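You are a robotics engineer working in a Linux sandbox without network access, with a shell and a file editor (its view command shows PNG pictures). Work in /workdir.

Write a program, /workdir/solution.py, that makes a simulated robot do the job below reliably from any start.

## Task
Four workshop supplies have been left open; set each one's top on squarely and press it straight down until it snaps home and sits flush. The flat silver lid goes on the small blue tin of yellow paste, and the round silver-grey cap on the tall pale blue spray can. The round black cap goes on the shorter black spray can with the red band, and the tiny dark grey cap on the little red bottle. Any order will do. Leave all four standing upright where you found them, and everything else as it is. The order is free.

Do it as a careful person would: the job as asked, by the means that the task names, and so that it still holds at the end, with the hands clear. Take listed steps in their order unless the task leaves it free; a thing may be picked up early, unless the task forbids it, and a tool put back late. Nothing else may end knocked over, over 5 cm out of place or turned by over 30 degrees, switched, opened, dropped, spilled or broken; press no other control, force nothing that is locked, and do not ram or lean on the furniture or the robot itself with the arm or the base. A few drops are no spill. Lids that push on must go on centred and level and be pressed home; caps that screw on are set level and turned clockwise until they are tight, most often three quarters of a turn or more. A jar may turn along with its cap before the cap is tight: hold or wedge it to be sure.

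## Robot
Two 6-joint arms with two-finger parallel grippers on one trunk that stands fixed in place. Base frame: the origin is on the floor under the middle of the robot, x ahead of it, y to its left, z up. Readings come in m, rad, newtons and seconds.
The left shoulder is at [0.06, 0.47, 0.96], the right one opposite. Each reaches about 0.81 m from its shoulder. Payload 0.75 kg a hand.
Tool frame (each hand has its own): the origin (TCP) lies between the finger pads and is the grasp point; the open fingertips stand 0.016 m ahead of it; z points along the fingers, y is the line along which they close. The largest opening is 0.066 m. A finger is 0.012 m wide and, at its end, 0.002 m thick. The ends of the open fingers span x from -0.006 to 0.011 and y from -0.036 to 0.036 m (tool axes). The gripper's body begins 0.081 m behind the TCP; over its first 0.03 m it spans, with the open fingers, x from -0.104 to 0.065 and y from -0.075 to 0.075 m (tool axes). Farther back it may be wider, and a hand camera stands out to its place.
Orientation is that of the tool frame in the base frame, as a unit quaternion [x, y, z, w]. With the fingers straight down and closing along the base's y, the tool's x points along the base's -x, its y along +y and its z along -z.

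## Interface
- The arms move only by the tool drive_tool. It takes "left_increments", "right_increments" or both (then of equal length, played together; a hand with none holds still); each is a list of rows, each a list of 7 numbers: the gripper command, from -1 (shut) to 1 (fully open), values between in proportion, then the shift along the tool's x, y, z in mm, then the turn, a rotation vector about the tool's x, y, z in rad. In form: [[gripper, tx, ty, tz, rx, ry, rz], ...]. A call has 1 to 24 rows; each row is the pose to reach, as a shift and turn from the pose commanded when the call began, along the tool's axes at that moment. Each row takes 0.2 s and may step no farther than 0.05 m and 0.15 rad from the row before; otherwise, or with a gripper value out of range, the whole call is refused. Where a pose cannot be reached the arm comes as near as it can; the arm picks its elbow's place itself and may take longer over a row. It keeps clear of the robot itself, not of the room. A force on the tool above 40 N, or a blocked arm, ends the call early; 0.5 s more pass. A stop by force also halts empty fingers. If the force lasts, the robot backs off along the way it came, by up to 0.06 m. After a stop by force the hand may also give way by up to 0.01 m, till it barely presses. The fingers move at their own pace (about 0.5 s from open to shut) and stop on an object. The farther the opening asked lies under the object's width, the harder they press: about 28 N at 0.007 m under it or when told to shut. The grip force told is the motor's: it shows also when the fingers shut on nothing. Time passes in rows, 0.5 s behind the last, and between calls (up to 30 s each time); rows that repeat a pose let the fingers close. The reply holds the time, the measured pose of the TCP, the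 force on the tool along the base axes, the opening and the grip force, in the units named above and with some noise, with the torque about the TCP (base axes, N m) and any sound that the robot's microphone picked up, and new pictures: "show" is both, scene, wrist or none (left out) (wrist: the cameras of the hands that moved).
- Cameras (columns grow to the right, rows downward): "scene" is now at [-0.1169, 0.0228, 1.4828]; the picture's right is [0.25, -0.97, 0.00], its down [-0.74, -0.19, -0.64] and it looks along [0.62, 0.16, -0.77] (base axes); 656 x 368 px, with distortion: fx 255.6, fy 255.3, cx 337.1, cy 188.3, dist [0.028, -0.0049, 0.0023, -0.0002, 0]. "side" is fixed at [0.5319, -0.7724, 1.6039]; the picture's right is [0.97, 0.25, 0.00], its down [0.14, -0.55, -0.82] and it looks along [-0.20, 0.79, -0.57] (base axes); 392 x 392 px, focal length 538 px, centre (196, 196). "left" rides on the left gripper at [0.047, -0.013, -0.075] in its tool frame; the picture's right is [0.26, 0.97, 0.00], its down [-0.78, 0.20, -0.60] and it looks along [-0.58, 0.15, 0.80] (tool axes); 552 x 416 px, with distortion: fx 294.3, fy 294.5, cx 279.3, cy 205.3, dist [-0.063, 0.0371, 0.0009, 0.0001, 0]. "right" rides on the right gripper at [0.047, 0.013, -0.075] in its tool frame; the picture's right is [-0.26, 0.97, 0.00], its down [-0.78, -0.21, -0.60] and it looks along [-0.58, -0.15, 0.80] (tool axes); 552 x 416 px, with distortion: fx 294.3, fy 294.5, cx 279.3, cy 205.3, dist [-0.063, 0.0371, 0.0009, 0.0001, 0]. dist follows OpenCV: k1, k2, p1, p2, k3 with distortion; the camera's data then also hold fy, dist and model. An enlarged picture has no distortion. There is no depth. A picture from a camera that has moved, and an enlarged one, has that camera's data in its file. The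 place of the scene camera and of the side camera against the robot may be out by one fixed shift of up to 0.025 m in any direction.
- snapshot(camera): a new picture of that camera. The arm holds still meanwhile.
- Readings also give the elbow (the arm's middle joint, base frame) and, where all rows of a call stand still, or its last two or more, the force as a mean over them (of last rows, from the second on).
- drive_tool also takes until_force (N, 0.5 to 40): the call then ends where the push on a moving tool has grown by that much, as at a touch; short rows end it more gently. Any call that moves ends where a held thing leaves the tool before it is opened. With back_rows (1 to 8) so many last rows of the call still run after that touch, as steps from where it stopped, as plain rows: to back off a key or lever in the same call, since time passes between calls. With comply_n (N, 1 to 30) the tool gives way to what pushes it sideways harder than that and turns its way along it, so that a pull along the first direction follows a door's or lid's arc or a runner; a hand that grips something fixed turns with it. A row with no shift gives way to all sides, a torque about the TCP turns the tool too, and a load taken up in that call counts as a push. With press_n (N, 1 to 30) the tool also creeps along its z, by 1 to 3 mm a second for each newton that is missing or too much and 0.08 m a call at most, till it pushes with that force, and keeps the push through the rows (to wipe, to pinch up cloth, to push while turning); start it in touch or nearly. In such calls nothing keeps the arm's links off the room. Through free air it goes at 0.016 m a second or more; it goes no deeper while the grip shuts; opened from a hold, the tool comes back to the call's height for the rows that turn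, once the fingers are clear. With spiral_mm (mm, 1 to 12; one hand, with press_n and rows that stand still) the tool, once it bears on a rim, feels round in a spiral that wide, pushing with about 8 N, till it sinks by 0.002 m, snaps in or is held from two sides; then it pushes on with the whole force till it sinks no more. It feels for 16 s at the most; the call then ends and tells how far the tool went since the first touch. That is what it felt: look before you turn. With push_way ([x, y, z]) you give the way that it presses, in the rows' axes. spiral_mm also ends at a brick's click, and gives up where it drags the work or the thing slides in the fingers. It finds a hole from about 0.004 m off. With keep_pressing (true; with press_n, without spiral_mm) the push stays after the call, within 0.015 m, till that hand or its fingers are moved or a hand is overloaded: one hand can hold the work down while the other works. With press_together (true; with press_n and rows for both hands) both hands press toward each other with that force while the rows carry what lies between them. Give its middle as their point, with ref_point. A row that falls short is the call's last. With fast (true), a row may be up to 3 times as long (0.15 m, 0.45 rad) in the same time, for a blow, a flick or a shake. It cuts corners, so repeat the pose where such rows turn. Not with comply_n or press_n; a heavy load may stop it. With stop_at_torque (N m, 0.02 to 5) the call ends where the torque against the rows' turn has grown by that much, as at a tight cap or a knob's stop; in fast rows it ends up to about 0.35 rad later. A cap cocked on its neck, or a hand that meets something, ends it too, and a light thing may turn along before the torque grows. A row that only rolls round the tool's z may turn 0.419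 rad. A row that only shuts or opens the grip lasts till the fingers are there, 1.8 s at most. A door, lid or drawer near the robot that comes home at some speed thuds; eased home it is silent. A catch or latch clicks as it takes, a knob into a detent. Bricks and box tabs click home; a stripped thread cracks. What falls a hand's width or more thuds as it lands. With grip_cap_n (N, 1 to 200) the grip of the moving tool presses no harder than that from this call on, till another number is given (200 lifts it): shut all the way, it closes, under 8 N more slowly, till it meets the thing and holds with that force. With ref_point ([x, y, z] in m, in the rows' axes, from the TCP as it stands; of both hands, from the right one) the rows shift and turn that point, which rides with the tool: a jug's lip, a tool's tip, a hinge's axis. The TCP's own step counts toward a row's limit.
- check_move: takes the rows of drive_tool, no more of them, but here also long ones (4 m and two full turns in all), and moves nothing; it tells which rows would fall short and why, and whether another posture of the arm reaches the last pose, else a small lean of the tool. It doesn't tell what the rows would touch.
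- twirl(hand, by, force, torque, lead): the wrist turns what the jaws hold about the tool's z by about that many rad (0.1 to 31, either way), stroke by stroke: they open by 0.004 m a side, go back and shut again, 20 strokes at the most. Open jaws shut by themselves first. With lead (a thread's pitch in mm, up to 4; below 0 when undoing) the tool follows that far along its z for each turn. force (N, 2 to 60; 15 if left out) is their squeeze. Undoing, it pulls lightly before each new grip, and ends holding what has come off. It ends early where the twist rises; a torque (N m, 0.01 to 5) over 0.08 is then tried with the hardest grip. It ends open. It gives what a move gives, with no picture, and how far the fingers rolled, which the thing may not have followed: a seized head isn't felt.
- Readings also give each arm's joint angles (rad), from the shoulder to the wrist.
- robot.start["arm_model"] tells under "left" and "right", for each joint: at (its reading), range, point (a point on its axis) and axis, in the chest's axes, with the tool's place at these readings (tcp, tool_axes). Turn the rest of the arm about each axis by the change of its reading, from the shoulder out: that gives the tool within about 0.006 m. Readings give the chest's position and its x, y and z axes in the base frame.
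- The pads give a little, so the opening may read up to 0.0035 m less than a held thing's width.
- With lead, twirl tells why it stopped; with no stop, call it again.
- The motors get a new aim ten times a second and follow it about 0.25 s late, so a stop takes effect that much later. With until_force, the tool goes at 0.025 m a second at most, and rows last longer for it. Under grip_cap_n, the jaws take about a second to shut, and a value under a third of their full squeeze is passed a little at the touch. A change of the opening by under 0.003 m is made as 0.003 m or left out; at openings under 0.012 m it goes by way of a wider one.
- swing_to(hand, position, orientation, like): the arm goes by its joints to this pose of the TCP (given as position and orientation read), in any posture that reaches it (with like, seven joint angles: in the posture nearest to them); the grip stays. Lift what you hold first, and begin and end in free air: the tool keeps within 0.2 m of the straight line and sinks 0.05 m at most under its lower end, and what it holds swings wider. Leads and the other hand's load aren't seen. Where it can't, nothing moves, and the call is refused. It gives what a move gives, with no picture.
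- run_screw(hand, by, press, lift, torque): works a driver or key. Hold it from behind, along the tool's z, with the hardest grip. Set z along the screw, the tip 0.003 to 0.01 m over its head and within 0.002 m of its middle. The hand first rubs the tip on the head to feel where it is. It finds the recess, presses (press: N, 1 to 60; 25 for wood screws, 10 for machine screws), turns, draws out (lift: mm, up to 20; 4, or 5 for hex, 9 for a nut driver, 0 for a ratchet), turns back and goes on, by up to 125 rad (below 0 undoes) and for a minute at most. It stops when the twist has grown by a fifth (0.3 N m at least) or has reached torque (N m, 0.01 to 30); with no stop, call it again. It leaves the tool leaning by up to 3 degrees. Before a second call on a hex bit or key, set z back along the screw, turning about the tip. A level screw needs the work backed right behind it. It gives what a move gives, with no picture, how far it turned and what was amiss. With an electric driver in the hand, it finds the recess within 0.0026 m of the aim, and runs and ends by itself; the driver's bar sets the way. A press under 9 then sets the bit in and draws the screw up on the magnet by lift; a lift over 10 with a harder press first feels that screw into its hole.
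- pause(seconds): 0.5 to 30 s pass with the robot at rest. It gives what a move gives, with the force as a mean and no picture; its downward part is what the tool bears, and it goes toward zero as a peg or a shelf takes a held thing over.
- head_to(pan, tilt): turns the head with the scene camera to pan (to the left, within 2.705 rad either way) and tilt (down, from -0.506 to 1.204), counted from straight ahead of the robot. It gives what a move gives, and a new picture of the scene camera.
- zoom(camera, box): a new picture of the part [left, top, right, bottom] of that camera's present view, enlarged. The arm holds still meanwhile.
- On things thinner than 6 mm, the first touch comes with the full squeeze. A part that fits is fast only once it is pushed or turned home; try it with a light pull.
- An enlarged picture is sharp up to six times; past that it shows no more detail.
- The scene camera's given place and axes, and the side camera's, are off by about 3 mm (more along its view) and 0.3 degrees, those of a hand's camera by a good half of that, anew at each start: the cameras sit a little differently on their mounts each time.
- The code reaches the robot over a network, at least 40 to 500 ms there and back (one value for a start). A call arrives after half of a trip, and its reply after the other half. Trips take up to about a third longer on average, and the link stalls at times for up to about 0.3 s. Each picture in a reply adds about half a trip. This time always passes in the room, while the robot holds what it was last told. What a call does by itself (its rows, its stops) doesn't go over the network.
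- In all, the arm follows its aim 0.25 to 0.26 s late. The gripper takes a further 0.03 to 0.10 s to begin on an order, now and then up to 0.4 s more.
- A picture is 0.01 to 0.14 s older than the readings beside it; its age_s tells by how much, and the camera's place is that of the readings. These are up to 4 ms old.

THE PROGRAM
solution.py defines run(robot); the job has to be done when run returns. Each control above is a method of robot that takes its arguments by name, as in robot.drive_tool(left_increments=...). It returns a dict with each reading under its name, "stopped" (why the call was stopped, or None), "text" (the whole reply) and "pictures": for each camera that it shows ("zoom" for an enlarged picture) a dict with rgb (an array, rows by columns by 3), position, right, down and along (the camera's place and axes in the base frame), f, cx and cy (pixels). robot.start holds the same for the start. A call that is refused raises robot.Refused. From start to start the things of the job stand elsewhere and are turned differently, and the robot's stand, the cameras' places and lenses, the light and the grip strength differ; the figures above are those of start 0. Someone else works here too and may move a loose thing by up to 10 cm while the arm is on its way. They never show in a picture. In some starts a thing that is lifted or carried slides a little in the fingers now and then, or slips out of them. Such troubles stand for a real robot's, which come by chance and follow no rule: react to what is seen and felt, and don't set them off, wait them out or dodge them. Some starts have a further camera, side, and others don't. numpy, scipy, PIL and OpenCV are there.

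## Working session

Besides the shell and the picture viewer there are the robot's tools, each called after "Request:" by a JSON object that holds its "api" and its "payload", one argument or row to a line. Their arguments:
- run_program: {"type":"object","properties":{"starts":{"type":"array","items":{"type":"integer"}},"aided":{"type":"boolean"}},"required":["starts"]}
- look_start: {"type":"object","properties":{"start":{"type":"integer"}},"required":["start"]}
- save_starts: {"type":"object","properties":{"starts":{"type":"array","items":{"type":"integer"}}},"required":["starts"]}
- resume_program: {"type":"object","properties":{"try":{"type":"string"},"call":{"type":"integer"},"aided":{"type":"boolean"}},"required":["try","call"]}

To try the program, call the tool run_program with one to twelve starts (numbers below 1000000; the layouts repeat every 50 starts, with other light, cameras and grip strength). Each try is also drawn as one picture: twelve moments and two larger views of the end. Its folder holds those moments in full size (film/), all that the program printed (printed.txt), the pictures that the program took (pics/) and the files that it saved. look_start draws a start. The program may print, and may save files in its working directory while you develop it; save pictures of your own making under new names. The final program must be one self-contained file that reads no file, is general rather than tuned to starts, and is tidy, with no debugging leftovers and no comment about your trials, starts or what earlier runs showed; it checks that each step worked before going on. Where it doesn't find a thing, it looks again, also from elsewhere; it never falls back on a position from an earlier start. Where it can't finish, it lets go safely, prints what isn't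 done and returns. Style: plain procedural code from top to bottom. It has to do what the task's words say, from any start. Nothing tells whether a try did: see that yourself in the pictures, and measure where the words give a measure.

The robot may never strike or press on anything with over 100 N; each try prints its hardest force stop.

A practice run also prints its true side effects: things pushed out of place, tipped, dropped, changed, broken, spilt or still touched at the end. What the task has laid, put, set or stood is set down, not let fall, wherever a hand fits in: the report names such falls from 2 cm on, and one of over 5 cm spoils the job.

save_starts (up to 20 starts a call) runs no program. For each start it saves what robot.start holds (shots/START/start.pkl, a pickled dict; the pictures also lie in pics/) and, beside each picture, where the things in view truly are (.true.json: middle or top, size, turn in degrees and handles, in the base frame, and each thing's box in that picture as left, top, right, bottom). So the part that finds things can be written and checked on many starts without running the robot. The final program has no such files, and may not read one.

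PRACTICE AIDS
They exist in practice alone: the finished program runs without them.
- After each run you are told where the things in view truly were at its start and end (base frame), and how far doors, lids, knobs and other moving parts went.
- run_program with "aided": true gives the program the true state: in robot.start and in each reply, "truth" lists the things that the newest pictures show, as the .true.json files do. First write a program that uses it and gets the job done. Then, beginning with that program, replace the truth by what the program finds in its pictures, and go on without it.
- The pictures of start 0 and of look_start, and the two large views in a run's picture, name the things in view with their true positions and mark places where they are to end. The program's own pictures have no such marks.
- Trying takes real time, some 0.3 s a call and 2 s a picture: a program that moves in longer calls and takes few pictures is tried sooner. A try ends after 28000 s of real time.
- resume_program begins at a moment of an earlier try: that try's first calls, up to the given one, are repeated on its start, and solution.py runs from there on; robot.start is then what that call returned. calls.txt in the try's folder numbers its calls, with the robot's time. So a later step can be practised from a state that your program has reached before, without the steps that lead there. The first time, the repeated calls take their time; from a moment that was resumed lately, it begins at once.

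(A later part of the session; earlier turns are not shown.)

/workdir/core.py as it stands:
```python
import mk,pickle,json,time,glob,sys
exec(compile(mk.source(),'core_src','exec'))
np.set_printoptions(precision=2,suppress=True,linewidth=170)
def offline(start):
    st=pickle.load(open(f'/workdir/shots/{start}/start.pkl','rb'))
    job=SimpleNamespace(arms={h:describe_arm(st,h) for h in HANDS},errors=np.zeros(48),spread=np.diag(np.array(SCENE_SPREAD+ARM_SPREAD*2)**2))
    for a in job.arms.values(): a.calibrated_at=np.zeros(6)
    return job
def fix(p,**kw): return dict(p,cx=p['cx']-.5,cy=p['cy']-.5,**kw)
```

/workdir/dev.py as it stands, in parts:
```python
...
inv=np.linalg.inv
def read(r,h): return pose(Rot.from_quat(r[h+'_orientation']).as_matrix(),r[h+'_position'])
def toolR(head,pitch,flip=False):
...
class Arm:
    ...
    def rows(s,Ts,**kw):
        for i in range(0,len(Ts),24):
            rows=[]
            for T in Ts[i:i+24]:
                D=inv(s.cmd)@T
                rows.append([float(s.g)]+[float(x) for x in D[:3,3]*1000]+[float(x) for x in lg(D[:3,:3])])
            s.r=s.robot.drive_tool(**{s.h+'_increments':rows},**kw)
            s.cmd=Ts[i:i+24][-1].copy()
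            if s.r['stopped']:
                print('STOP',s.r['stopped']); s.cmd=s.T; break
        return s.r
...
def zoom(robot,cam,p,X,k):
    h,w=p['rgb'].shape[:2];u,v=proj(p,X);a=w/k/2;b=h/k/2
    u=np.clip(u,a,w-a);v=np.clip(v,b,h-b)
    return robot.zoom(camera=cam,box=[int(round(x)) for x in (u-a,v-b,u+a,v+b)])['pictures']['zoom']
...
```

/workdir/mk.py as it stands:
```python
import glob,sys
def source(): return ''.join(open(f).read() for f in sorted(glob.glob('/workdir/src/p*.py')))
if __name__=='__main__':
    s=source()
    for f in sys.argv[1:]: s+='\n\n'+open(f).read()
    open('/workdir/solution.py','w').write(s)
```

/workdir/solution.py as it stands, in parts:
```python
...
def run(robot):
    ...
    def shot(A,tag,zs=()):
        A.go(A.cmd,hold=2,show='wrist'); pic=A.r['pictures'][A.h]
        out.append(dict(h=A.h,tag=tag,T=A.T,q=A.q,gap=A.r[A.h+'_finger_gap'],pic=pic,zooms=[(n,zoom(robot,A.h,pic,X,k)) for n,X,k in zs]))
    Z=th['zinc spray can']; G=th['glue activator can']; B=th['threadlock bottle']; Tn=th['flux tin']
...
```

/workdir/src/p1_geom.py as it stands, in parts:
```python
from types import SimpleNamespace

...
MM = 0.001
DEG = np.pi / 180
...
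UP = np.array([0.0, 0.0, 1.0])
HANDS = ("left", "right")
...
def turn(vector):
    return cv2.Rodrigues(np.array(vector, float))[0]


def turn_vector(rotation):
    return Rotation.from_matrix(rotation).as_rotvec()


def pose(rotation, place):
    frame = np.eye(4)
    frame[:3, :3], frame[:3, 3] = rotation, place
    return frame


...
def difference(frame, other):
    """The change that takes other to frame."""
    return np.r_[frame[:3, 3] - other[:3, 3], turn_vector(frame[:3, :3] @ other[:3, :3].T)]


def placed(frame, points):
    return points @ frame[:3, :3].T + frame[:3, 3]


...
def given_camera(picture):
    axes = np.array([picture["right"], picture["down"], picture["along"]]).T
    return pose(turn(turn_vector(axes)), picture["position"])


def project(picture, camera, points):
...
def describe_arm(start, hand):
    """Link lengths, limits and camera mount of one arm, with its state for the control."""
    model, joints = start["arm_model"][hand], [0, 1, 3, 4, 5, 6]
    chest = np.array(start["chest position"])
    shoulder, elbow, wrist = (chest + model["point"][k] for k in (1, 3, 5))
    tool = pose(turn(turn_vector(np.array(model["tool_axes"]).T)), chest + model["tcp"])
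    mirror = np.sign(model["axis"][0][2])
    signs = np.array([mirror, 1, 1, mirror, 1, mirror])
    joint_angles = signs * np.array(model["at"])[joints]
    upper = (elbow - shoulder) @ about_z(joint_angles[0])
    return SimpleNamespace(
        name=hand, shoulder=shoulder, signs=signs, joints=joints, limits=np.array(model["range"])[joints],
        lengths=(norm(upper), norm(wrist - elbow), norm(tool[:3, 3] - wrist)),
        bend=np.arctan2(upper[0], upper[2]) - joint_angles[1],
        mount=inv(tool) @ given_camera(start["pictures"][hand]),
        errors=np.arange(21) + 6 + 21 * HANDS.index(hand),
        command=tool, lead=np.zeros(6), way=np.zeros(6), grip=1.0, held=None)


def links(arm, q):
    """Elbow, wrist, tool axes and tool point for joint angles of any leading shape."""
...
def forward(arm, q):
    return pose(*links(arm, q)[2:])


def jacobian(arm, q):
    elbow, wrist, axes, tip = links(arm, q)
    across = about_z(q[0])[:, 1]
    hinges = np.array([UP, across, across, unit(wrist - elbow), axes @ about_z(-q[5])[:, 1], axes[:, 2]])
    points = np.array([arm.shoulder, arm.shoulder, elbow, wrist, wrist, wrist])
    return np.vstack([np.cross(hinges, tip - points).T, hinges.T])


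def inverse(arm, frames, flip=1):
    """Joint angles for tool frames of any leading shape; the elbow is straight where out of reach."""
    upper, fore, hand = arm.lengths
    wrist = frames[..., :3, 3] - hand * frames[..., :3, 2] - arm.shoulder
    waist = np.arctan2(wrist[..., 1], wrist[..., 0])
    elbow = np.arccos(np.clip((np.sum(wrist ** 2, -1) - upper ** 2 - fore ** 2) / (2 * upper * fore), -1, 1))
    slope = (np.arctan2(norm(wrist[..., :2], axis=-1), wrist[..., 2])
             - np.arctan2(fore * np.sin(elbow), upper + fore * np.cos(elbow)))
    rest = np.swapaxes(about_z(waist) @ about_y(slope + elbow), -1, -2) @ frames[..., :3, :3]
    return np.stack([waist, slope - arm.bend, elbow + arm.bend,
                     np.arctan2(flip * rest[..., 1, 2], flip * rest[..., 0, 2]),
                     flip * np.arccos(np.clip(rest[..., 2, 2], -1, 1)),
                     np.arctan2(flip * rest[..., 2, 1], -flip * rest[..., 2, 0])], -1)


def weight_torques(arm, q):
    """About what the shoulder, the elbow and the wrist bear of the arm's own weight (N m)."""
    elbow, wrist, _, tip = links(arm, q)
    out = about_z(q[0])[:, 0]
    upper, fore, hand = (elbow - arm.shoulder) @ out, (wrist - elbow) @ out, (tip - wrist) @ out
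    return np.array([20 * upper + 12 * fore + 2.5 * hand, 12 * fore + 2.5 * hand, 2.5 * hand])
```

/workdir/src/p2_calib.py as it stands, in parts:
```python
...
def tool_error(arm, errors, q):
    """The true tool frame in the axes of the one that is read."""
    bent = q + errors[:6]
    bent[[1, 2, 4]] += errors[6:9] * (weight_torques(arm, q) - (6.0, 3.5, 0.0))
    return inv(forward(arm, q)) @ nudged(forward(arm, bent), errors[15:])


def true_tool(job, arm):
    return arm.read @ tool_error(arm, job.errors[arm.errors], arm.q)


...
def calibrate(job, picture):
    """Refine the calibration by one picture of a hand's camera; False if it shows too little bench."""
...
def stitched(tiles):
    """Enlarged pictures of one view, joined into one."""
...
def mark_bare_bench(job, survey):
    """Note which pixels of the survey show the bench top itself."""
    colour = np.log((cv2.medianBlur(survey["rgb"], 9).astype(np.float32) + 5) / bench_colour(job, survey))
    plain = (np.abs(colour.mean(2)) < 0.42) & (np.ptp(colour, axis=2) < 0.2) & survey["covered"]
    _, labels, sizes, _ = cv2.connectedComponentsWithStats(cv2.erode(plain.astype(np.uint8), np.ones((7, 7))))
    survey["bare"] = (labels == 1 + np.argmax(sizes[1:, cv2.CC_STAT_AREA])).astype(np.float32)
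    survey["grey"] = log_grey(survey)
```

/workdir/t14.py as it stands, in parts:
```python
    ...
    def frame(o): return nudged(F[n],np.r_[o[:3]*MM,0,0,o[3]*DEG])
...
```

```bash
cd /workdir; df -h . | tail -1; cat > src/p5_motion.py <<'EOF'


# ---------------------------------------------------------------- moving the arms

FULL_GAP = 0.066
TRAIL = np.array([0.002, 0.0, 0.005, 0.0025, 0.003, 0.0015])  # rad by which friction holds each joint back
SHOULDER_TRAIL = 0.0055  # the same for a rising shoulder, for each N m that it bears
REVERSING_COST = np.array([2.0, 4.0, 2.0, 1.0, 1.0, 1.0])


class Trouble(Exception):
    """A step did not work."""


def note(job, reply):
    """Take in the readings of a reply."""
    for arm in job.arms.values():
        arm.read = pose(Rotation.from_quat(reply[arm.name + "_orientation"]).as_matrix(), reply[arm.name + "_position"])
        arm.q = inverse(arm, arm.read)
        arm.gap = reply[arm.name + "_finger_gap"]
        arm.force = np.array(reply.get(arm.name + "_mean force", reply[arm.name + "_force"]))
    job.reply = reply
    return reply


def trail(arm, q, way):
    """How far the command lies from joints that last moved the given way."""
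    lead = TRAIL * way
    lead[1] = SHOULDER_TRAIL * weight_torques(arm, q)[0] * (way[1] - 1) / 2
    return lead


def play(job, arm, aims, **options):
    """Send commanded joint angles as rows; raises Trouble where the robot stops them."""
    for first in range(0, len(aims), 24):
        back, rows = inv(forward(arm, arm.aim)), []
        for arm.aim in aims[first:first + 24]:
            step = back @ forward(arm, arm.aim)
            rows.append([2 * arm.opening / FULL_GAP - 1, *(step[:3, 3] / MM).tolist(), *turn_vector(step[:3, :3]).tolist()])
        reply = note(job, job.robot.drive_tool(**{arm.name + "_increments": rows}, **options))
        if reply["stopped"]:
            arm.way = np.zeros(6)
            arm.aim = arm.q + trail(arm, arm.q, arm.way)
            raise Trouble("the %s arm was stopped: %s" % (arm.name, reply["stopped"]))


def spaced(arm, first, last, pace):
    """Rows from one command to another, none longer than pace (m) or turning too fast."""
    _, _, axes, tips = links(arm, np.linspace(first, last, 21))
    turns = norm(turn_vector(axes[1:] @ np.swapaxes(axes[:-1], 1, 2)), axis=1)
    count = 20 * max(norm(np.diff(tips, axis=0), axis=1).max() / pace, turns.max() / 0.1)
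    return list(np.linspace(first, last, int(max(count, np.abs(last - first).max() / 0.15)) + 2)[1:])


def move_joints(job, arm, path, pace, load=0.0):
    """Move through joint angles, taking up each joint's friction first where it turns round."""
    aims, q = [arm.aim], arm.q
    for goal in path:
        way = np.where(np.abs(goal - q) > 1e-6, np.sign(goal - q), arm.way)
        if np.any(way != arm.way):
            aims += spaced(arm, aims[-1], aims[-1] + trail(arm, q, way) - trail(arm, q, arm.way), 0.04)
        aims += spaced(arm, aims[-1], aims[-1] + goal - q + trail(arm, goal, way) - trail(arm, q, way) + load, pace)
        q, arm.way = goal, way
    play(job, arm, aims[1:] + aims[-1:])


def travel(job, arm, path, pace=0.025):
    """Move through free air."""
    arm.aim = arm.q + trail(arm, arm.q, arm.way)
    move_joints(job, arm, path, pace)


def set_fingers(job, arm, opening):
    arm.opening = min(opening, FULL_GAP)
    play(job, arm, [arm.aim] * 5)


def joints_for(job, arm, tool):
    """The joint readings at which the tool truly has this frame."""
    q = inverse(arm, tool)
    for _ in range(3):
        q = inverse(arm, tool @ inv(tool_error(arm, job.errors[arm.errors], q)))
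    return q


def correction(job, arm, tool, tolerance):
    """The joint changes worth making toward a tool frame; friction makes small ones unsure, so few are used."""
    goal = joints_for(job, arm, tool)
    weighted = jacobian(arm, goal) / tolerance[:, None]
    miss, best, least = weighted @ (goal - arm.q), None, np.inf
    for used in itertools.product((False, True), repeat=6):
        used, change = np.array(used), np.zeros(6)
        change[used] = np.linalg.lstsq(weighted[:, used], miss, rcond=None)[0]
        cost = (np.sum((weighted @ change - miss) ** 2) + np.sum((change - goal + arm.q) ** 2) / 0.03 ** 2
                + np.where(change * arm.way < 0, REVERSING_COST, 0.5) @ used)
        if cost < least:
            best, least = change, cost
    return best


def settle(job, arm, tool, tolerance, tries=8):
    """Bring the tool to a frame close by, to within about the tolerance on each of the six axes."""
    for _ in range(tries):
        change = correction(job, arm, tool, tolerance)
        if not change.any():
            break
        move_joints(job, arm, [arm.q + change], 0.006)


def hand_frame(place, heading, pitch, roll=0.0):
    """A tool frame whose fingers lean from straight down by pitch toward heading, with the camera behind."""
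    return pose(turn(UP * heading) @ turn((0, np.pi - pitch, 0)) @ turn((roll, 0, 0)), place)


def parked(arm):
    return inverse(arm, hand_frame((0.28, arm.shoulder[1], 1.2), 0, 0))


# ---------------------------------------------------------------- taking pictures

def tagged(picture, arm):
    """The picture with its centre counted from the middle of the first pixel, and the state of its arm."""
    state = dict(q=arm.q, gap=arm.gap) if arm else {}
    return dict(picture, cx=picture["cx"] - 0.5, cy=picture["cy"] - 0.5, arm=arm, **state)


def enlarged(job, picture, middle, factor):
    size = np.array(picture["rgb"].shape[1::-1])
    half = size / factor / 2
    middle = np.clip(middle, half, size - half)
    box = np.round(np.r_[middle - half, middle + half]).astype(int).tolist()
    camera = picture["arm"].name if picture["arm"] else "scene"
    return tagged(job.robot.zoom(camera=camera, box=box)["pictures"]["zoom"], picture["arm"])


def take_survey(job, pan=0.0):
    """One sharp picture of the whole work area from the head."""
    picture = tagged(note(job, job.robot.head_to(pan=pan, tilt=0.75))["pictures"]["scene"], None)
    camera = given_camera(picture)
    return stitched([enlarged(job, picture, project(picture, camera, placed(camera, np.array([u, v, 1]))), SURVEY_FOCUS / picture["f"])
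                     for v in (0.09, -0.16) for u in (-0.66, -0.22, 0.22, 0.66)])


def hand_picture(job, arm):
    """A new picture from a hand's camera, which also refines the calibration."""
    play(job, arm, [arm.aim], show="wrist")
    picture = tagged(job.reply["pictures"][arm.name], arm)
    picture["calibrated"] = calibrate(job, picture)
    return picture


def calibrate_arm(job, arm):
    """Show the bench to a hand's camera in several postures, well above the cans."""
    side, good = np.sign(arm.shoulder[1]), 0
    for x, y, z, heading, pitch, roll in ((0.40, 0.36, 1.17, -0.9, -0.1, 0.0), (0.48, 0.42, 1.17, -0.1, 0.1, 0.4),
                                          (0.36, 0.38, 1.17, -0.2, -0.3, -0.4), (0.46, 0.30, 1.18, -1.5, 0.6, 0.0),
                                          (0.36, 0.10, 1.18, -0.3, 0.5, 0.0)):
        travel(job, arm, [inverse(arm, hand_frame((x, side * y, z), side * heading, pitch, side * roll))])
        good += hand_picture(job, arm)["calibrated"]
    travel(job, arm, [parked(arm)])
    return good
EOF
python3 - <<'EOF'
s=open('/workdir/src/p1_geom.py').read()
s=s.replace("from types import SimpleNamespace","import itertools\nfrom types import SimpleNamespace")
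s=s.replace("command=tool, lead=np.zeros(6), way=np.zeros(6), grip=1.0, held=None)","way=np.array([0, -1.0, 0, 0, 0, 0]), opening=0.066, held=None, calibrated_at=joint_angles)")
s=s.replace("def inverse(arm, frames, flip=1):","def inverse(arm, frames):").replace("flip * ","").replace("-flip * ","-")
s=s.replace("name=hand, shoulder=shoulder, signs=signs, joints=joints, limits","name=hand, shoulder=shoulder, limits")
open('/workdir/src/p1_geom.py','w').write(s)
EOF
grep -n -A14 "def inverse" src/p1_geom.py
cat > probe1.py <<'EOF'
def run(robot):
    import pickle, time
    np.set_printoptions(precision=1,suppress=True,linewidth=170)
    job=SimpleNamespace(robot=robot,arms={h:describe_arm(robot.start,h) for h in HANDS},errors=np.zeros(48),spread=np.diag(np.array(SCENE_SPREAD+ARM_SPREAD*2)**2))
    note(job,robot.start)
    for arm in job.arms.values():
        travel(job,arm,[parked(arm)]); print(arm.name,(arm.q-parked(arm))*1000)
    job.survey=take_survey(job); mark_bare_bench(job,job.survey)
    pics=[]
    global hand_picture,travel_
    hp=hand_picture
    def hand_picture(job,arm):
        a=true_tool(job,arm); p=hp(job,arm); d=difference(true_tool(job,arm),a); pics.append(p)
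        print(arm.name,p['calibrated'],d[:3]/MM,d[3:]/DEG,'scene',job.errors[:3]/MM,'lead',(arm.aim-arm.q-trail(arm,arm.q,arm.way))*1000,arm.way)
        return p
    for arm in job.arms.values(): calibrate_arm(job,arm)
    job.robot=None; job.reply=None; del job.survey['grey']; job.survey['bare']=job.survey['bare'].astype(bool)
    pickle.dump((job,pics),open('job.pkl','wb'))
EOF
python3 mk.py probe1.py; python3 - <<'EOF'
from core import *
job=offline(3)
for arm in job.arms.values():
    side=np.sign(arm.shoulder[1]); print(parked(arm))
    for x, y, z, heading, pitch, roll in ((0.40, 0.36, 1.17, -0.9, -0.1, 0.0), (0.48, 0.42, 1.17, -0.1, 0.1, 0.4),(0.36, 0.38, 1.17, -0.2, -0.3, -0.4), (0.46, 0.30, 1.18, -1.5, 0.6, 0.0),(0.36, 0.10, 1.18, -0.3, 0.5, 0.0)):
        print(inverse(arm, hand_frame((x, side * y, z), side * heading, pitch, side * roll)))
print(hand_frame((0,0,0),0,0.5))
EOF
```

```text
/dev/vda        252G  1.8G   80G   3% /
166:def inverse(arm, frames):
167-    """Joint angles for tool frames of any leading shape; the elbow is straight where out of reach."""
168-    upper, fore, hand = arm.lengths
169-    wrist = frames[..., :3, 3] - hand * frames[..., :3, 2] - arm.shoulder
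170-    waist = np.arctan2(wrist[..., 1], wrist[..., 0])
171-    elbow = np.arccos(np.clip((np.sum(wrist ** 2, -1) - upper ** 2 - fore ** 2) / (2 * upper * fore), -1, 1))
172-    slope = (np.arctan2(norm(wrist[..., :2], axis=-1), wrist[..., 2])
173-             - np.arctan2(fore * np.sin(elbow), upper + fore * np.cos(elbow)))
174-    rest = np.swapaxes(about_z(waist) @ about_y(slope + elbow), -1, -2) @ frames[..., :3, :3]
175-    return np.stack([waist, slope - arm.bend, elbow + arm.bend,
176-                     np.arctan2(rest[..., 1, 2], rest[..., 0, 2]),
177-                     np.arccos(np.clip(rest[..., 2, 2], -1, 1)),
178-                     np.arctan2(rest[..., 2, 1], -rest[..., 2, 0])], -1)
179-
180-
[ 0.   -0.35  1.44  0.    2.05  0.  ]
[-0.34  0.13  1.03  0.06  2.06  0.58]
[ 0.07  0.26  0.9  -0.44  1.92  0.03]
[-0.48  0.13  1.12  0.39  2.25 -0.03]
[-0.15  0.18  1.04 -0.59  1.74  1.2 ]
[-1.02  0.22  0.96  0.32  1.58 -0.66]
[ 0.   -0.35  1.44  0.    2.05  0.  ]
[ 0.34  0.13  1.03 -0.06  2.06 -0.58]
[-0.07  0.26  0.9   0.44  1.92 -0.03]
[ 0.48  0.13  1.12 -0.39  2.25  0.03]
[ 0.15  0.19  1.04  0.59  1.74 -1.2 ]
[ 1.02  0.22  0.96 -0.32  1.58  0.66]
[[-0.88  0.    0.48  0.  ]
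 [ 0.    1.    0.    0.  ]
 [-0.48  0.   -0.88  0.  ]
 [ 0.    0.    0.    1.  ]]
```

```bash
cd /workdir; sed -i 's/(0.36, 0.38, 1.17, -0.2, -0.3, -0.4)/(0.32, 0.38, 1.16, -0.2, -0.1, -0.4)/' src/p5_motion.py; sed -i 's/way=np.array(\[0, -1.0, 0, 0, 0, 0\])/way=np.array([0, 1.0, 0, 0, 0, 0])/' src/p1_geom.py; python3 mk.py probe1.py
```

```text
(no output)
```

Request:
{"api": "run_program", "payload": {
  "starts": [0,1]
}}

```text
start 0: the program ran to its end; ended at 70 s after 33 calls; force stops 0; side effects: none; picture: runs/011_start0/film.png
truly, at the start (base frame, m): flux tin middle [0.57, -0.15, 0.908], turned -27.0 degrees; zinc spray can middle [0.545, 0.05, 0.988], turned -21.0 degrees; glue activator can middle [0.497, 0.185, 0.972], turned -1.0 degrees; threadlock bottle middle [0.449, 0.407, 0.925], turned -53.0 degrees; glue activator can button middle [0.497, 0.185, 1.053], slid to -0.0 (shut 0.0, open 0.003); threadlock cap middle [0.4, 0.278, 0.907], turned -90.0 degrees; glue activator can cap middle [0.4, 0.168, 0.919], turned -90.0 degrees; zinc spray can button middle [0.545, 0.05, 1.086], slid to -0.0 (shut 0.0, open 0.003); zinc spray can cap middle [0.4, 0.048, 0.919], turned -90.0 degrees; aluminium block middle [0.66, -0.49, 0.915], turned -90.0 degrees
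truly, at the end (base frame, m): flux tin middle [0.57, -0.15, 0.908], turned -27.0 degrees; zinc spray can middle [0.545, 0.05, 0.988], turned -21.0 degrees; glue activator can middle [0.497, 0.185, 0.972], turned -1.0 degrees; threadlock bottle middle [0.449, 0.407, 0.925], turned -53.0 degrees; threadlock cap middle [0.4, 0.278, 0.907], turned -90.0 degrees; glue activator can button middle [0.497, 0.185, 1.053], slid to -0.0 (shut 0.0, open 0.003); glue activator can cap middle [0.4, 0.168, 0.919], turned -90.0 degrees
truly, parts that move: glue activator can button slides from 0 (shut) to 3 (open) mm: -0 at the start, -0 to -0 on the way, -0 at the end; zinc spray can button slides from 0 (shut) to 3 (open) mm: -0 at the start, -0 to -0 on the way, -0 at the end; desk fan vanes turns from 0 (shut) to 180 (open) degrees: 0 at the start, 0 to 0 on the way, 0 at the end; desk fan speed dial turns from 0 (shut) to 120 (open) degrees: 0 at the start, 0 to 0 on the way, 0 at the end; kitchen scale tare button slides from 0 (shut) to 2 (open) mm: -0 at the start, -0 to -0 on the way, -0 at the end
left [12.4 -6.4  9.1 -9.  -4.5  6.3]
right [-1.8 -0.1  6.1  2.2  0.  -4.8]
left True [-4.2  6.9  0.8] [ 2.4  1.7 -2. ] scene [-13.9  14.7  -9. ] lead [ 0.7  3.8  3.6 -1.9  0.8 -1.6] [-1.  1. -1.  1.  1.  1.]
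left True [-0.2 -1.9  0.9] [-0.2  0.   0.2] scene [-14.7  12.4  -7.9] lead [ 0.6 -7.6 12.5 -0.5 -5.9  4.3] [ 1.  1. -1. -1. -1. -1.]
left True [-1.1 -0.3 -0.3] [ 0.4 -0.1 -0.1] scene [-12.5  13.3 -10.1] lead [ 3.7 -3.5  1.6 -3.1  0.2 -2.2] [-1. -1.  1.  1.  1. -1.]
left True [ 0.4 -0.1  0.3] [-0.1 -0.  -0. ] scene [-12.2  13.7 -10.3] lead [-6.2  5.7 -6.   0.9 -0.4 -2.7] [ 1.  1. -1. -1. -1.  1.]
left True [-0.6 -1.  -1. ] [-0.   0.1 -0. ] scene [-11.6  12.8 -10.1] lead [ 5.2 -7.2  6.  -8.7 -3.8  0.6] [-1.  1. -1.  1. -1. -1.]
right True [-2.5 -0.7 -3.3] [-1.2  0.8 -2. ] scene [-12.4  10.5  -8.2] lead [ 1.7 -7.9  4.6  1.4 -2.5 -0.8] [ 1.  1. -1. -1.  1. -1.]
right True [-0.7 -0.7  0.4] [-0.1  0.   0.1] scene [-13.3  10.6  -8.3] lead [ 2.7 -1.6 -1.5 -0.6  3.7  4.2] [-1.  1. -1.  1. -1.  1.]
right True [-1.7 -0.5  1.7] [-0.1  0.  -0. ] scene [-12.9  10.7  -8.6] lead [-7.4 -6.3  7.9  1.3 -8.8 -4. ] [ 1. -1.  1. -1.  1.  1.]
right True [-0.1  1.4  0.6] [ 0.  -0.   0.1] scene [-12.4  10.5  -8.8] lead [  6.6   6.7 -11.3  -0.9   2.2   8.1] [-1.  1. -1.  1. -1. -1.]
right True [-0.   0.8  0.5] [ 0.1 -0.1 -0.2] scene [-12.2  10.6  -9. ] lead [ -8.4 -11.1  22.3   7.3 -13.7  -0.3] [ 1.  1. -1. -1. -1.  1.]

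start 1: the program ran to its end; ended at 65 s after 33 calls; force stops 0; side effects: none; picture: runs/011_start1/film.png
truly, at the start (base frame, m): flux tin middle [0.507, -0.168, 0.908], turned 22.0 degrees; zinc spray can middle [0.537, 0.068, 0.988], turned 180.0 degrees; glue activator can middle [0.626, 0.18, 0.972], turned 107.0 degrees; threadlock bottle middle [0.541, 0.248, 0.925], turned 96.0 degrees; zinc spray can button middle [0.537, 0.068, 1.086], slid to -0.0 (shut 0.0, open 0.003); glue activator can cap middle [0.466, 0.18, 0.919], turned -90.0 degrees; threadlock cap middle [0.466, 0.29, 0.907], turned -90.0 degrees; zinc spray can cap middle [0.466, 0.06, 0.919], turned -90.0 degrees; glue activator can button middle [0.626, 0.18, 1.053], slid to -0.0 (shut 0.0, open 0.003); flux tin lid middle [0.466, -0.06, 0.902], turned -90.0 degrees; cable scrap middle [0.622, -0.629, 0.904], turned -50.0 degrees
truly, at the end (base frame, m): flux tin middle [0.507, -0.168, 0.908], turned 22.0 degrees; zinc spray can middle [0.537, 0.068, 0.988], turned 180.0 degrees; glue activator can middle [0.626, 0.18, 0.972], turned 107.0 degrees; threadlock bottle middle [0.541, 0.248, 0.925], turned 96.0 degrees; threadlock cap middle [0.466, 0.29, 0.907], turned -90.0 degrees; glue activator can cap middle [0.466, 0.18, 0.919], turned -90.0 degrees
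truly, parts that move: zinc spray can button slides from 0 (shut) to 3 (open) mm: -0 at the start, -0 to -0 on the way, -0 at the end; glue activator can button slides from 0 (shut) to 3 (open) mm: -0 at the start, -0 to -0 on the way, -0 at the end; desk fan vanes turns from 0 (shut) to 180 (open) degrees: 0 at the start, 0 to 0 on the way, 0 at the end; kitchen scale tare button slides from 0 (shut) to 2 (open) mm: -0 at the start, -0 to -0 on the way, -0 at the end
left [ 21.4  -3.6   3.8 -18.    0.    9.2]
right [-0.9 -3.7 11.3  2.2 -5.6 -1.9]
left True [-3.7  5.6 -0.2] [1.7 1.4 1.4] scene [-12.3  -1.5 -11.5] lead [ 1.5  7.5 -3.6 -4.8 -1.3 -2.1] [-1.  1. -1.  1.  1.  1.]
left True [-0.1 -0.5  0.1] [0.1 0.  0.1] scene [-13.1  -2.1 -11.1] lead [  3.3 -13.3  19.1  -0.4  -8.3   3.6] [ 1.  1. -1. -1. -1. -1.]
left True [ 0.6 -0.3  0.8] [ 0.1 -0.3 -0. ] scene [-14.9  -5.3  -8.2] lead [ 6.2 -2.3 -6.7 -1.9  9.   8. ] [-1. -1.  1.  1.  1. -1.]
left True [0.1 0.3 0.1] [ 0.1 -0.   0. ] scene [-15.3  -5.5  -8. ] lead [-3.5  8.7 -3.2 -4.3 -7.1  6.6] [ 1.  1. -1. -1. -1.  1.]
left True [-0.2 -0.4  0.7] [-0.3 -0.3  0.1] scene [-15.   -6.   -8.1] lead [ 2.9 -1.   4.8 -1.1 -3.6 -1. ] [-1.  1. -1.  1. -1. -1.]
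right True [ 0.  -2.7  3. ] [-1.4 -0.6 -2.7] scene [-16.   -7.8  -6.8] lead [ 3.7  0.1 -3.   1.  -1.1 -5.3] [ 1.  1. -1. -1.  1. -1.]
right True [ 0.3  0.9 -1.2] [ 0.   0.2 -0. ] scene [-15.3  -7.7  -7.5] lead [ -5.5 -14.9  25.2   2.  -10.5  -2.6] [-1.  1. -1.  1. -1.  1.]
right True [-0.2 -0.1  0. ] [ 0.  -0.1  0. ] scene [-15.1  -7.6  -7.6] lead [ 4.9 -6.   4.1 -0.9  1.7  2.6] [ 1. -1.  1. -1.  1.  1.]
right True [ 0.1  0.5 -0. ] [ 0.   0.1 -0.1] scene [-14.8  -7.5  -7.8] lead [ 0.6  7.3 -6.9  2.5  3.  -2.6] [-1.  1. -1.  1. -1. -1.]
right True [-1.3  1.3 -0.3] [0.2 0.  0.1] scene [-14.3  -6.9  -8.3] lead [ -5.9   6.4 -12.7   2.5   7.6   1.3] [ 1.  1. -1. -1. -1.  1.]
```

```bash
cd /workdir; python3 - <<'EOF'
s=open('/workdir/src/p5_motion.py').read()
a=s.index("def travel("); b=s.index("def set_fingers")
s=s[:a]+s[b:]
s=s.replace("def move_joints(job, arm, path, pace, load=0.0):","def travel(job, arm, path, pace=0.025, load=0.0):").replace("move_joints(","travel(")
open('/workdir/src/p5_motion.py','w').write(s)
s=open('/workdir/src/p1_geom.py').read()
s=s.replace("way=np.array([0, 1.0,","aim=None, way=np.array([0, 1.0,")
open('/workdir/src/p1_geom.py','w').write(s)
s=open('/workdir/probe1.py').read()
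s=s.replace("    note(job,robot.start)\n","    note(job,robot.start)\n    log=open('log.txt','w')\n    def print(*a): log.write(' '.join(map(str,a))+'\\n'); log.flush()\n    for arm in job.arms.values(): arm.aim=arm.q\n")
open('/workdir/probe1.py','w').write(s)
EOF
python3 mk.py probe1.py
```

```text
(no output)
```

Request:
{"api": "run_program", "payload": {
  "starts": [2,3,5,7,9,10,18,19,23,28]
}}

```text
start 2: the program ran to its end; ended at 63 s after 33 calls; force stops 0; side effects: none; picture: runs/012_start2/film.png
truly, at the start (base frame, m): flux tin middle [0.437, -0.04, 0.908], turned 19.0 degrees; zinc spray can middle [0.573, 0.191, 0.988], turned -134.0 degrees; glue activator can middle [0.587, 0.371, 0.972], turned 81.0 degrees; threadlock bottle middle [0.588, 0.303, 0.925], turned 66.0 degrees; glue activator can cap middle [0.447, 0.28, 0.919], turned -90.0 degrees; threadlock cap middle [0.447, 0.39, 0.907], turned -90.0 degrees; zinc spray can button middle [0.573, 0.191, 1.086], slid to -0.0 (shut 0.0, open 0.003); glue activator can button middle [0.587, 0.371, 1.053], slid to -0.0 (shut 0.0, open 0.003); zinc spray can cap middle [0.447, 0.16, 0.919], turned -90.0 degrees; cable scrap middle [0.622, -0.529, 0.904], turned -50.0 degrees; flux tin lid middle [0.447, 0.04, 0.902], turned -90.0 degrees
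truly, at the end (base frame, m): flux tin middle [0.437, -0.04, 0.908], turned 19.0 degrees; zinc spray can middle [0.573, 0.191, 0.988], turned -134.0 degrees; glue activator can middle [0.587, 0.371, 0.972], turned 81.0 degrees; threadlock bottle middle [0.588, 0.303, 0.925], turned 66.0 degrees; threadlock cap middle [0.447, 0.39, 0.907], turned -90.0 degrees; glue activator can button middle [0.587, 0.371, 1.053], slid to -0.0 (shut 0.0, open 0.003); glue activator can cap middle [0.447, 0.28, 0.919], turned -90.0 degrees; zinc spray can button middle [0.573, 0.191, 1.086], slid to -0.0 (shut 0.0, open 0.003); zinc spray can cap middle [0.447, 0.16, 0.919], turned -90.0 degrees
truly, parts that move: zinc spray can button slides from 0 (shut) to 3 (open) mm: -0 at the start, -0 to -0 on the way, -0 at the end; glue activator can button slides from 0 (shut) to 3 (open) mm: -0 at the start, -0 to -0 on the way, -0 at the end; kitchen scale tare button slides from 0 (shut) to 2 (open) mm: -0 at the start, -0 to -0 on the way, -0 at the end

start 3: the program ran to its end; ended at 64 s after 33 calls; force stops 0; side effects: none; picture: runs/012_start3/film.png
truly, at the start (base frame, m): flux tin middle [0.633, -0.241, 0.908], turned -175.0 degrees; zinc spray can middle [0.575, -0.102, 0.988], turned 106.0 degrees; glue activator can middle [0.527, 0.053, 0.972], turned 8.0 degrees; threadlock bottle middle [0.421, 0.197, 0.925], turned -121.0 degrees
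truly, at the end (base frame, m): flux tin middle [0.633, -0.241, 0.908], turned -175.0 degrees; zinc spray can middle [0.575, -0.102, 0.988], turned 106.0 degrees; glue activator can middle [0.527, 0.053, 0.972], turned 8.0 degrees; threadlock bottle middle [0.421, 0.197, 0.925], turned -121.0 degrees; flux tin lid middle [0.45, -0.259, 0.902], turned -90.0 degrees
truly, parts that move: glue activator can button slides from 0 (shut) to 3 (open) mm: -0 at the start, -0 to -0 on the way, -0 at the end; desk fan vanes turns from 0 (shut) to 180 (open) degrees: 0 at the start, 0 to 0 on the way, 0 at the end; desk fan speed dial turns from 0 (shut) to 120 (open) degrees: 0 at the start, 0 to 0 on the way, 0 at the end; zinc spray can button slides from 0 (shut) to 3 (open) mm: -0 at the start, -0 to -0 on the way, -0 at the end; kitchen scale tare button slides from 0 (shut) to 2 (open) mm: -0 at the start, -0 to -0 on the way, -0 at the end

start 5: the program ran to its end; ended at 63 s after 33 calls; force stops 0; side effects: none; picture: runs/012_start5/film.png
truly, at the start (base frame, m): flux tin middle [0.481, -0.118, 0.908], turned -48.0 degrees; zinc spray can middle [0.468, -0.015, 0.988], turned -107.0 degrees; glue activator can middle [0.511, 0.131, 0.972], turned 31.0 degrees; threadlock bottle middle [0.5, 0.294, 0.925], turned -15.0 degrees; glue activator can button middle [0.511, 0.131, 1.053], slid to -0.0 (shut 0.0, open 0.003); glue activator can cap middle [0.4, 0.235, 0.919], turned -90.0 degrees; zinc spray can cap middle [0.4, 0.115, 0.919], turned -90.0 degrees; zinc spray can button middle [0.468, -0.015, 1.086], slid to -0.0 (shut 0.0, open 0.003); threadlock cap middle [0.4, 0.345, 0.907], turned -90.0 degrees; flux tin lid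 middle [0.4, -0.005, 0.902], turned -90.0 degrees; aluminium block middle [0.66, -0.39, 0.915], turned -90.0 degrees
truly, at the end (base frame, m): flux tin middle [0.481, -0.118, 0.908], turned -48.0 degrees; zinc spray can middle [0.468, -0.015, 0.988], turned -107.0 degrees; glue activator can middle [0.511, 0.131, 0.972], turned 31.0 degrees; threadlock bottle middle [0.5, 0.294, 0.925], turned -15.0 degrees; threadlock cap middle [0.4, 0.345, 0.907], turned -90.0 degrees; glue activator can cap middle [0.4, 0.235, 0.919], turned -90.0 degrees; glue activator can button middle [0.511, 0.131, 1.053], slid to -0.0 (shut 0.0, open 0.003)
truly, parts that move: glue activator can button slides from 0 (shut) to 3 (open) mm: -0 at the start, -0 to -0 on the way, -0 at the end; zinc spray can button slides from 0 (shut) to 3 (open) mm: -0 at the start, -0 to -0 on the way, -0 at the end; desk fan vanes turns from 0 (shut) to 180 (open) degrees: 0 at the start, 0 to 0 on the way, 0 at the end; desk fan speed dial turns from 0 (shut) to 120 (open) degrees: 0 at the start, 0 to 0 on the way, 0 at the end; kitchen scale tare button slides from 0 (shut) to 2 (open) mm: -0 at the start, -0 to -0 on the way, -0 at the end

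start 7: the program ran to its end; ended at 76 s after 33 calls; force stops 0; side effects: none; picture: runs/012_start7/film.png
truly, at the start (base frame, m): flux tin middle [0.559, -0.26, 0.908], turned 114.0 degrees; zinc spray can middle [0.596, -0.165, 0.988], turned -70.0 degrees; glue activator can middle [0.634, -0.063, 0.972], turned 68.0 degrees; threadlock bottle middle [0.517, 0.027, 0.925], turned 158.0 degrees; zinc spray can cap middle [0.45, -0.147, 0.919], turned -90.0 degrees; glue activator can cap middle [0.45, -0.027, 0.919], turned -90.0 degrees; zinc spray can button middle [0.596, -0.165, 1.086], slid to -0.0 (shut 0.0, open 0.003); flux tin lid middle [0.45, -0.267, 0.902], turned -90.0 degrees; glue activator can button middle [0.634, -0.063, 1.053], slid to -0.0 (shut 0.0, open 0.003); threadlock cap middle [0.45, 0.083, 0.907], turned -90.0 degrees
truly, at the end (base frame, m): flux tin middle [0.559, -0.26, 0.908], turned 114.0 degrees; zinc spray can middle [0.596, -0.165, 0.988], turned -70.0 degrees; glue activator can middle [0.634, -0.063, 0.972], turned 68.0 degrees; threadlock bottle middle [0.517, 0.027, 0.925], turned 158.0 degrees; flux tin lid middle [0.45, -0.267, 0.902], turned -90.0 degrees
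truly, parts that move: zinc spray can button slides from 0 (shut) to 3 (open) mm: -0 at the start, -0 to -0 on the way, -0 at the end; glue activator can button slides from 0 (shut) to 3 (open) mm: -0 at the start, -0 to -0 on the way, -0 at the end; desk fan vanes turns from 0 (shut) to 180 (open) degrees: 0 at the start, 0 to 0 on the way, 0 at the end; desk fan speed dial turns from 0 (shut) to 120 (open) degrees: 0 at the start, 0 to 0 on the way, 0 at the end; kitchen scale tare button slides from 0 (shut) to 2 (open) mm: -0 at the start, -0 to -0 on the way, -0 at the end

start 9: the program ran to its end; ended at 66 s after 33 calls; force stops 0; side effects: none; picture: runs/012_start9/film.png
truly, at the start (base frame, m): flux tin middle [0.578, -0.098, 0.908], turned 58.0 degrees; zinc spray can middle [0.508, -0.218, 0.988], turned -132.0 degrees; glue activator can middle [0.478, 0.059, 0.972], turned -5.0 degrees; threadlock bottle middle [0.436, 0.134, 0.925], turned -66.0 degrees; zinc spray can button middle [0.508, -0.218, 1.086], slid to -0.0 (shut 0.0, open 0.003); zinc spray can cap middle [0.4, -0.071, 0.919], turned -90.0 degrees; glue activator can button middle [0.478, 0.059, 1.053], slid to -0.0 (shut 0.0, open 0.003); flux tin lid middle [0.4, -0.191, 0.902], turned -90.0 degrees; glue activator can cap middle [0.4, 0.049, 0.919], turned -90.0 degrees; threadlock cap middle [0.4, 0.159, 0.907], turned -90.0 degrees; guide rail middle [0.63, 0.5, 0.907], turned -90.0 degrees
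truly, at the end (base frame, m): flux tin middle [0.578, -0.098, 0.908], turned 58.0 degrees; zinc spray can middle [0.508, -0.218, 0.988], turned -132.0 degrees; glue activator can middle [0.478, 0.059, 0.972], turned -5.0 degrees; threadlock bottle middle [0.436, 0.134, 0.925], turned -66.0 degrees; zinc spray can button middle [0.508, -0.218, 1.086], slid to -0.0 (shut 0.0, open 0.003); flux tin lid middle [0.4, -0.191, 0.902], turned -90.0 degrees; threadlock cap middle [0.4, 0.159, 0.907], turned -90.0 degrees
truly, parts that move: zinc spray can button slides from 0 (shut) to 3 (open) mm: -0 at the start, -0 to -0 on the way, -0 at the end; glue activator can button slides from 0 (shut) to 3 (open) mm: -0 at the start, -0 to -0 on the way, -0 at the end; desk fan vanes turns from 0 (shut) to 180 (open) degrees: 0 at the start, 0 to 0 on the way, 0 at the end; desk fan speed dial turns from 0 (shut) to 120 (open) degrees: 0 at the start, 0 to 0 on the way, 0 at the end; kitchen scale tare button slides from 0 (shut) to 2 (open) mm: -0 at the start, -0 to -0 on the way, -0 at the end

start 10: the program ran to its end; ended at 64 s after 33 calls; force stops 0; side effects: none; picture: runs/012_start10/film.png
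truly, at the start (base frame, m): flux tin middle [0.477, 0.076, 0.908], turned 172.0 degrees; zinc spray can middle [0.58, 0.147, 0.988], turned 66.0 degrees; glue activator can middle [0.5, 0.288, 0.972], turned 84.0 degrees; threadlock bottle middle [0.398, 0.272, 0.925], turned -163.0 degrees; glue activator can button middle [0.5, 0.288, 1.053], slid to -0.0 (shut 0.0, open 0.003); glue activator can cap middle [0.4, 0.216, 0.919], turned -90.0 degrees; zinc spray can cap middle [0.4, 0.096, 0.919], turned -90.0 degrees; threadlock cap middle [0.4, 0.326, 0.907], turned -90.0 degrees; zinc spray can button middle [0.58, 0.147, 1.086], slid to -0.0 (shut 0.0, open 0.003); flux tin lid middle [0.4, -0.024, 0.902], turned -90.0 degrees; aluminium block middle [0.66, -0.44, 0.915], turned -90.0 degrees
truly, at the end (base frame, m): flux tin middle [0.477, 0.076, 0.908], turned 172.0 degrees; zinc spray can middle [0.58, 0.147, 0.988], turned 66.0 degrees; glue activator can middle [0.5, 0.288, 0.972], turned 84.0 degrees; threadlock bottle middle [0.398, 0.272, 0.925], turned -163.0 degrees; glue activator can button middle [0.5, 0.288, 1.053], slid to -0.0 (shut 0.0, open 0.003); threadlock cap middle [0.4, 0.326, 0.907], turned -90.0 degrees; glue activator can cap middle [0.4, 0.216, 0.919], turned -90.0 degrees
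truly, parts that move: glue activator can button slides from 0 (shut) to 3 (open) mm: -0 at the start, -0 to -0 on the way, -0 at the end; zinc spray can button slides from 0 (shut) to 3 (open) mm: -0 at the start, -0 to -0 on the way, -0 at the end; desk fan vanes turns from 0 (shut) to 180 (open) degrees: 0 at the start, 0 to 0 on the way, 0 at the end; desk fan speed dial turns from 0 (shut) to 120 (open) degrees: 0 at the start, 0 to 0 on the way, 0 at the end; kitchen scale tare button slides from 0 (shut) to 2 (open) mm: -0 at the start, -0 to -0 on the way, -0 at the end

start 18: the program ran to its end; ended at 78 s after 33 calls; force stops 0; side effects: none; picture: runs/012_start18/film.png
truly, at the start (base frame, m): flux tin middle [0.526, -0.094, 0.908], turned 177.0 degrees; zinc spray can middle [0.576, 0.024, 0.988], turned 17.0 degrees; glue activator can middle [0.593, 0.17, 0.972], turned 64.0 degrees; threadlock bottle middle [0.627, 0.23, 0.925], turned -72.0 degrees; glue activator can cap middle [0.45, 0.199, 0.919], turned -90.0 degrees; threadlock cap middle [0.45, 0.309, 0.907], turned -90.0 degrees; zinc spray can cap middle [0.45, 0.079, 0.919], turned -90.0 degrees; glue activator can button middle [0.593, 0.17, 1.053], slid to -0.0 (shut 0.0, open 0.003); zinc spray can button middle [0.576, 0.024, 1.086], slid to -0.0 (shut 0.0, open 0.003); flux tin lid middle [0.45, -0.041, 0.902], turned -90.0 degrees
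truly, at the end (base frame, m): flux tin middle [0.526, -0.094, 0.908], turned 177.0 degrees; zinc spray can middle [0.576, 0.024, 0.988], turned 17.0 degrees; glue activator can middle [0.593, 0.17, 0.972], turned 64.0 degrees; threadlock bottle middle [0.627, 0.23, 0.925], turned -72.0 degrees; threadlock cap middle [0.45, 0.309, 0.907], turned -90.0 degrees; glue activator can cap middle [0.45, 0.199, 0.919], turned -90.0 degrees
truly, parts that move: glue activator can button slides from 0 (shut) to 3 (open) mm: -0 at the start, -0 to -0 on the way, -0 at the end; zinc spray can button slides from 0 (shut) to 3 (open) mm: -0 at the start, -0 to -0 on the way, -0 at the end; desk fan vanes turns from 0 (shut) to 180 (open) degrees: 0 at the start, 0 to 0 on the way, 0 at the end; desk fan speed dial turns from 0 (shut) to 120 (open) degrees: 0 at the start, 0 to 0 on the way, 0 at the end; kitchen scale tare button slides from 0 (shut) to 2 (open) mm: -0 at the start, -0 to -0 on the way, -0 at the end

start 19: the program ran to its end; ended at 78 s after 33 calls; force stops 0; side effects: none; picture: runs/012_start19/film.png
truly, at the start (base frame, m): flux tin middle [0.556, -0.207, 0.908], turned 48.0 degrees; zinc spray can middle [0.529, -0.014, 0.988], turned 119.0 degrees; glue activator can middle [0.556, 0.077, 0.972], turned 51.0 degrees; threadlock bottle middle [0.487, 0.109, 0.925], turned 27.0 degrees; glue activator can cap middle [0.4, 0.065, 0.919], turned -90.0 degrees; zinc spray can button middle [0.529, -0.014, 1.086], slid to -0.0 (shut 0.0, open 0.003); threadlock cap middle [0.4, 0.175, 0.907], turned -90.0 degrees; glue activator can button middle [0.556, 0.077, 1.053], slid to -0.0 (shut 0.0, open 0.003); zinc spray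 can cap middle [0.4, -0.055, 0.919], turned -90.0 degrees; flux tin lid middle [0.4, -0.175, 0.902], turned -90.0 degrees; aluminium block middle [0.66, -0.49, 0.915], turned -90.0 degrees
truly, at the end (base frame, m): flux tin middle [0.556, -0.207, 0.908], turned 48.0 degrees; zinc spray can middle [0.529, -0.014, 0.988], turned 119.0 degrees; glue activator can middle [0.556, 0.077, 0.972], turned 51.0 degrees; threadlock bottle middle [0.487, 0.109, 0.925], turned 27.0 degrees; threadlock cap middle [0.4, 0.175, 0.907], turned -90.0 degrees; flux tin lid middle [0.4, -0.175, 0.902], turned -90.0 degrees
truly, parts that move: zinc spray can button slides from 0 (shut) to 3 (open) mm: -0 at the start, -0 to -0 on the way, -0 at the end; glue activator can button slides from 0 (shut) to 3 (open) mm: -0 at the start, -0 to -0 on the way, -0 at the end; desk fan vanes turns from 0 (shut) to 180 (open) degrees: 0 at the start, 0 to 0 on the way, 0 at the end; desk fan speed dial turns from 0 (shut) to 120 (open) degrees: 0 at the start, 0 to 0 on the way, 0 at the end; kitchen scale tare button slides from 0 (shut) to 2 (open) mm: -0 at the start, -0 to -0 on the way, -0 at the end

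start 23: the program ran to its end; ended at 70 s after 33 calls; force stops 0; side effects: none; picture: runs/012_start23/film.png
truly, at the start (base frame, m): flux tin middle [0.445, -0.371, 0.908], turned -2.0 degrees; zinc spray can middle [0.512, -0.165, 0.988], turned 173.0 degrees; glue activator can middle [0.595, -0.108, 0.972], turned -166.0 degrees; threadlock bottle middle [0.363, 0.176, 0.925], turned -128.0 degrees; zinc spray can button middle [0.512, -0.165, 1.086], slid to -0.0 (shut 0.0, open 0.003); zinc spray can cap middle [0.4, -0.161, 0.919], turned -90.0 degrees; flux tin lid middle [0.4, -0.281, 0.902], turned -90.0 degrees; glue activator can cap middle [0.4, -0.041, 0.919], turned -90.0 degrees; glue activator can button middle [0.595, -0.108, 1.053], slid to -0.0 (shut 0.0, open 0.003); threadlock cap middle [0.4, 0.069, 0.907], turned -90.0 degrees; guide rail middle [0.63, 0.3, 0.907], turned -90.0 degrees
truly, at the end (base frame, m): flux tin middle [0.445, -0.371, 0.908], turned -2.0 degrees; zinc spray can middle [0.512, -0.165, 0.988], turned 173.0 degrees; glue activator can middle [0.595, -0.108, 0.972], turned -166.0 degrees; threadlock bottle middle [0.363, 0.176, 0.925], turned -128.0 degrees; flux tin lid middle [0.4, -0.281, 0.902], turned -90.0 degrees; zinc spray can button middle [0.512, -0.165, 1.086], slid to -0.0 (shut 0.0, open 0.003); zinc spray can cap middle [0.4, -0.161, 0.919], turned -90.0 degrees
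truly, parts that move: zinc spray can button slides from 0 (shut) to 3 (open) mm: -0 at the start, -0 to -0 on the way, -0 at the end; glue activator can button slides from 0 (shut) to 3 (open) mm: -0 at the start, -0 to -0 on the way, -0 at the end; desk fan vanes turns from 0 (shut) to 180 (open) degrees: 0 at the start, 0 to 0 on the way, 0 at the end; desk fan speed dial turns from 0 (shut) to 120 (open) degrees: 0 at the start, 0 to 0 on the way, 0 at the end; kitchen scale tare button slides from 0 (shut) to 2 (open) mm: -0 at the start, -0 to -0 on the way, -0 at the end

start 28: the program ran to its end; ended at 70 s after 33 calls; force stops 0; side effects: none; picture: runs/012_start28/film.png
truly, at the start (base frame, m): flux tin middle [0.513, -0.26, 0.908], turned 132.0 degrees; zinc spray can middle [0.668, -0.167, 0.988], turned -30.0 degrees; glue activator can middle [0.526, 0.095, 0.972], turned -167.0 degrees; threadlock bottle middle [0.446, 0.093, 0.925], turned 173.0 degrees; zinc spray can cap middle [0.45, -0.101, 0.919], turned -90.0 degrees; flux tin lid middle [0.45, -0.221, 0.902], turned -90.0 degrees; glue activator can cap middle [0.45, 0.019, 0.919], turned -90.0 degrees; glue activator can button middle [0.526, 0.095, 1.053], slid to -0.0 (shut 0.0, open 0.003); zinc spray can button middle [0.668, -0.167, 1.086], slid to -0.0 (shut 0.0, open 0.003); threadlock cap middle [0.45, 0.129, 0.907], turned -90.0 degrees
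truly, at the end (base frame, m): flux tin middle [0.513, -0.26, 0.908], turned 132.0 degrees; zinc spray can middle [0.668, -0.167, 0.988], turned -30.0 degrees; glue activator can middle [0.526, 0.095, 0.972], turned -167.0 degrees; threadlock bottle middle [0.446, 0.093, 0.925], turned 173.0 degrees; flux tin lid middle [0.45, -0.221, 0.902], turned -90.0 degrees
truly, parts that move: glue activator can button slides from 0 (shut) to 3 (open) mm: -0 at the start, -0 to -0 on the way, -0 at the end; zinc spray can button slides from 0 (shut) to 3 (open) mm: -0 at the start, -0 to -0 on the way, -0 at the end; desk fan vanes turns from 0 (shut) to 180 (open) degrees: 0 at the start, 0 to 0 on the way, 0 at the end; kitchen scale tare button slides from 0 (shut) to 2 (open) mm: -0 at the start, -0 to -0 on the way, -0 at the end
```

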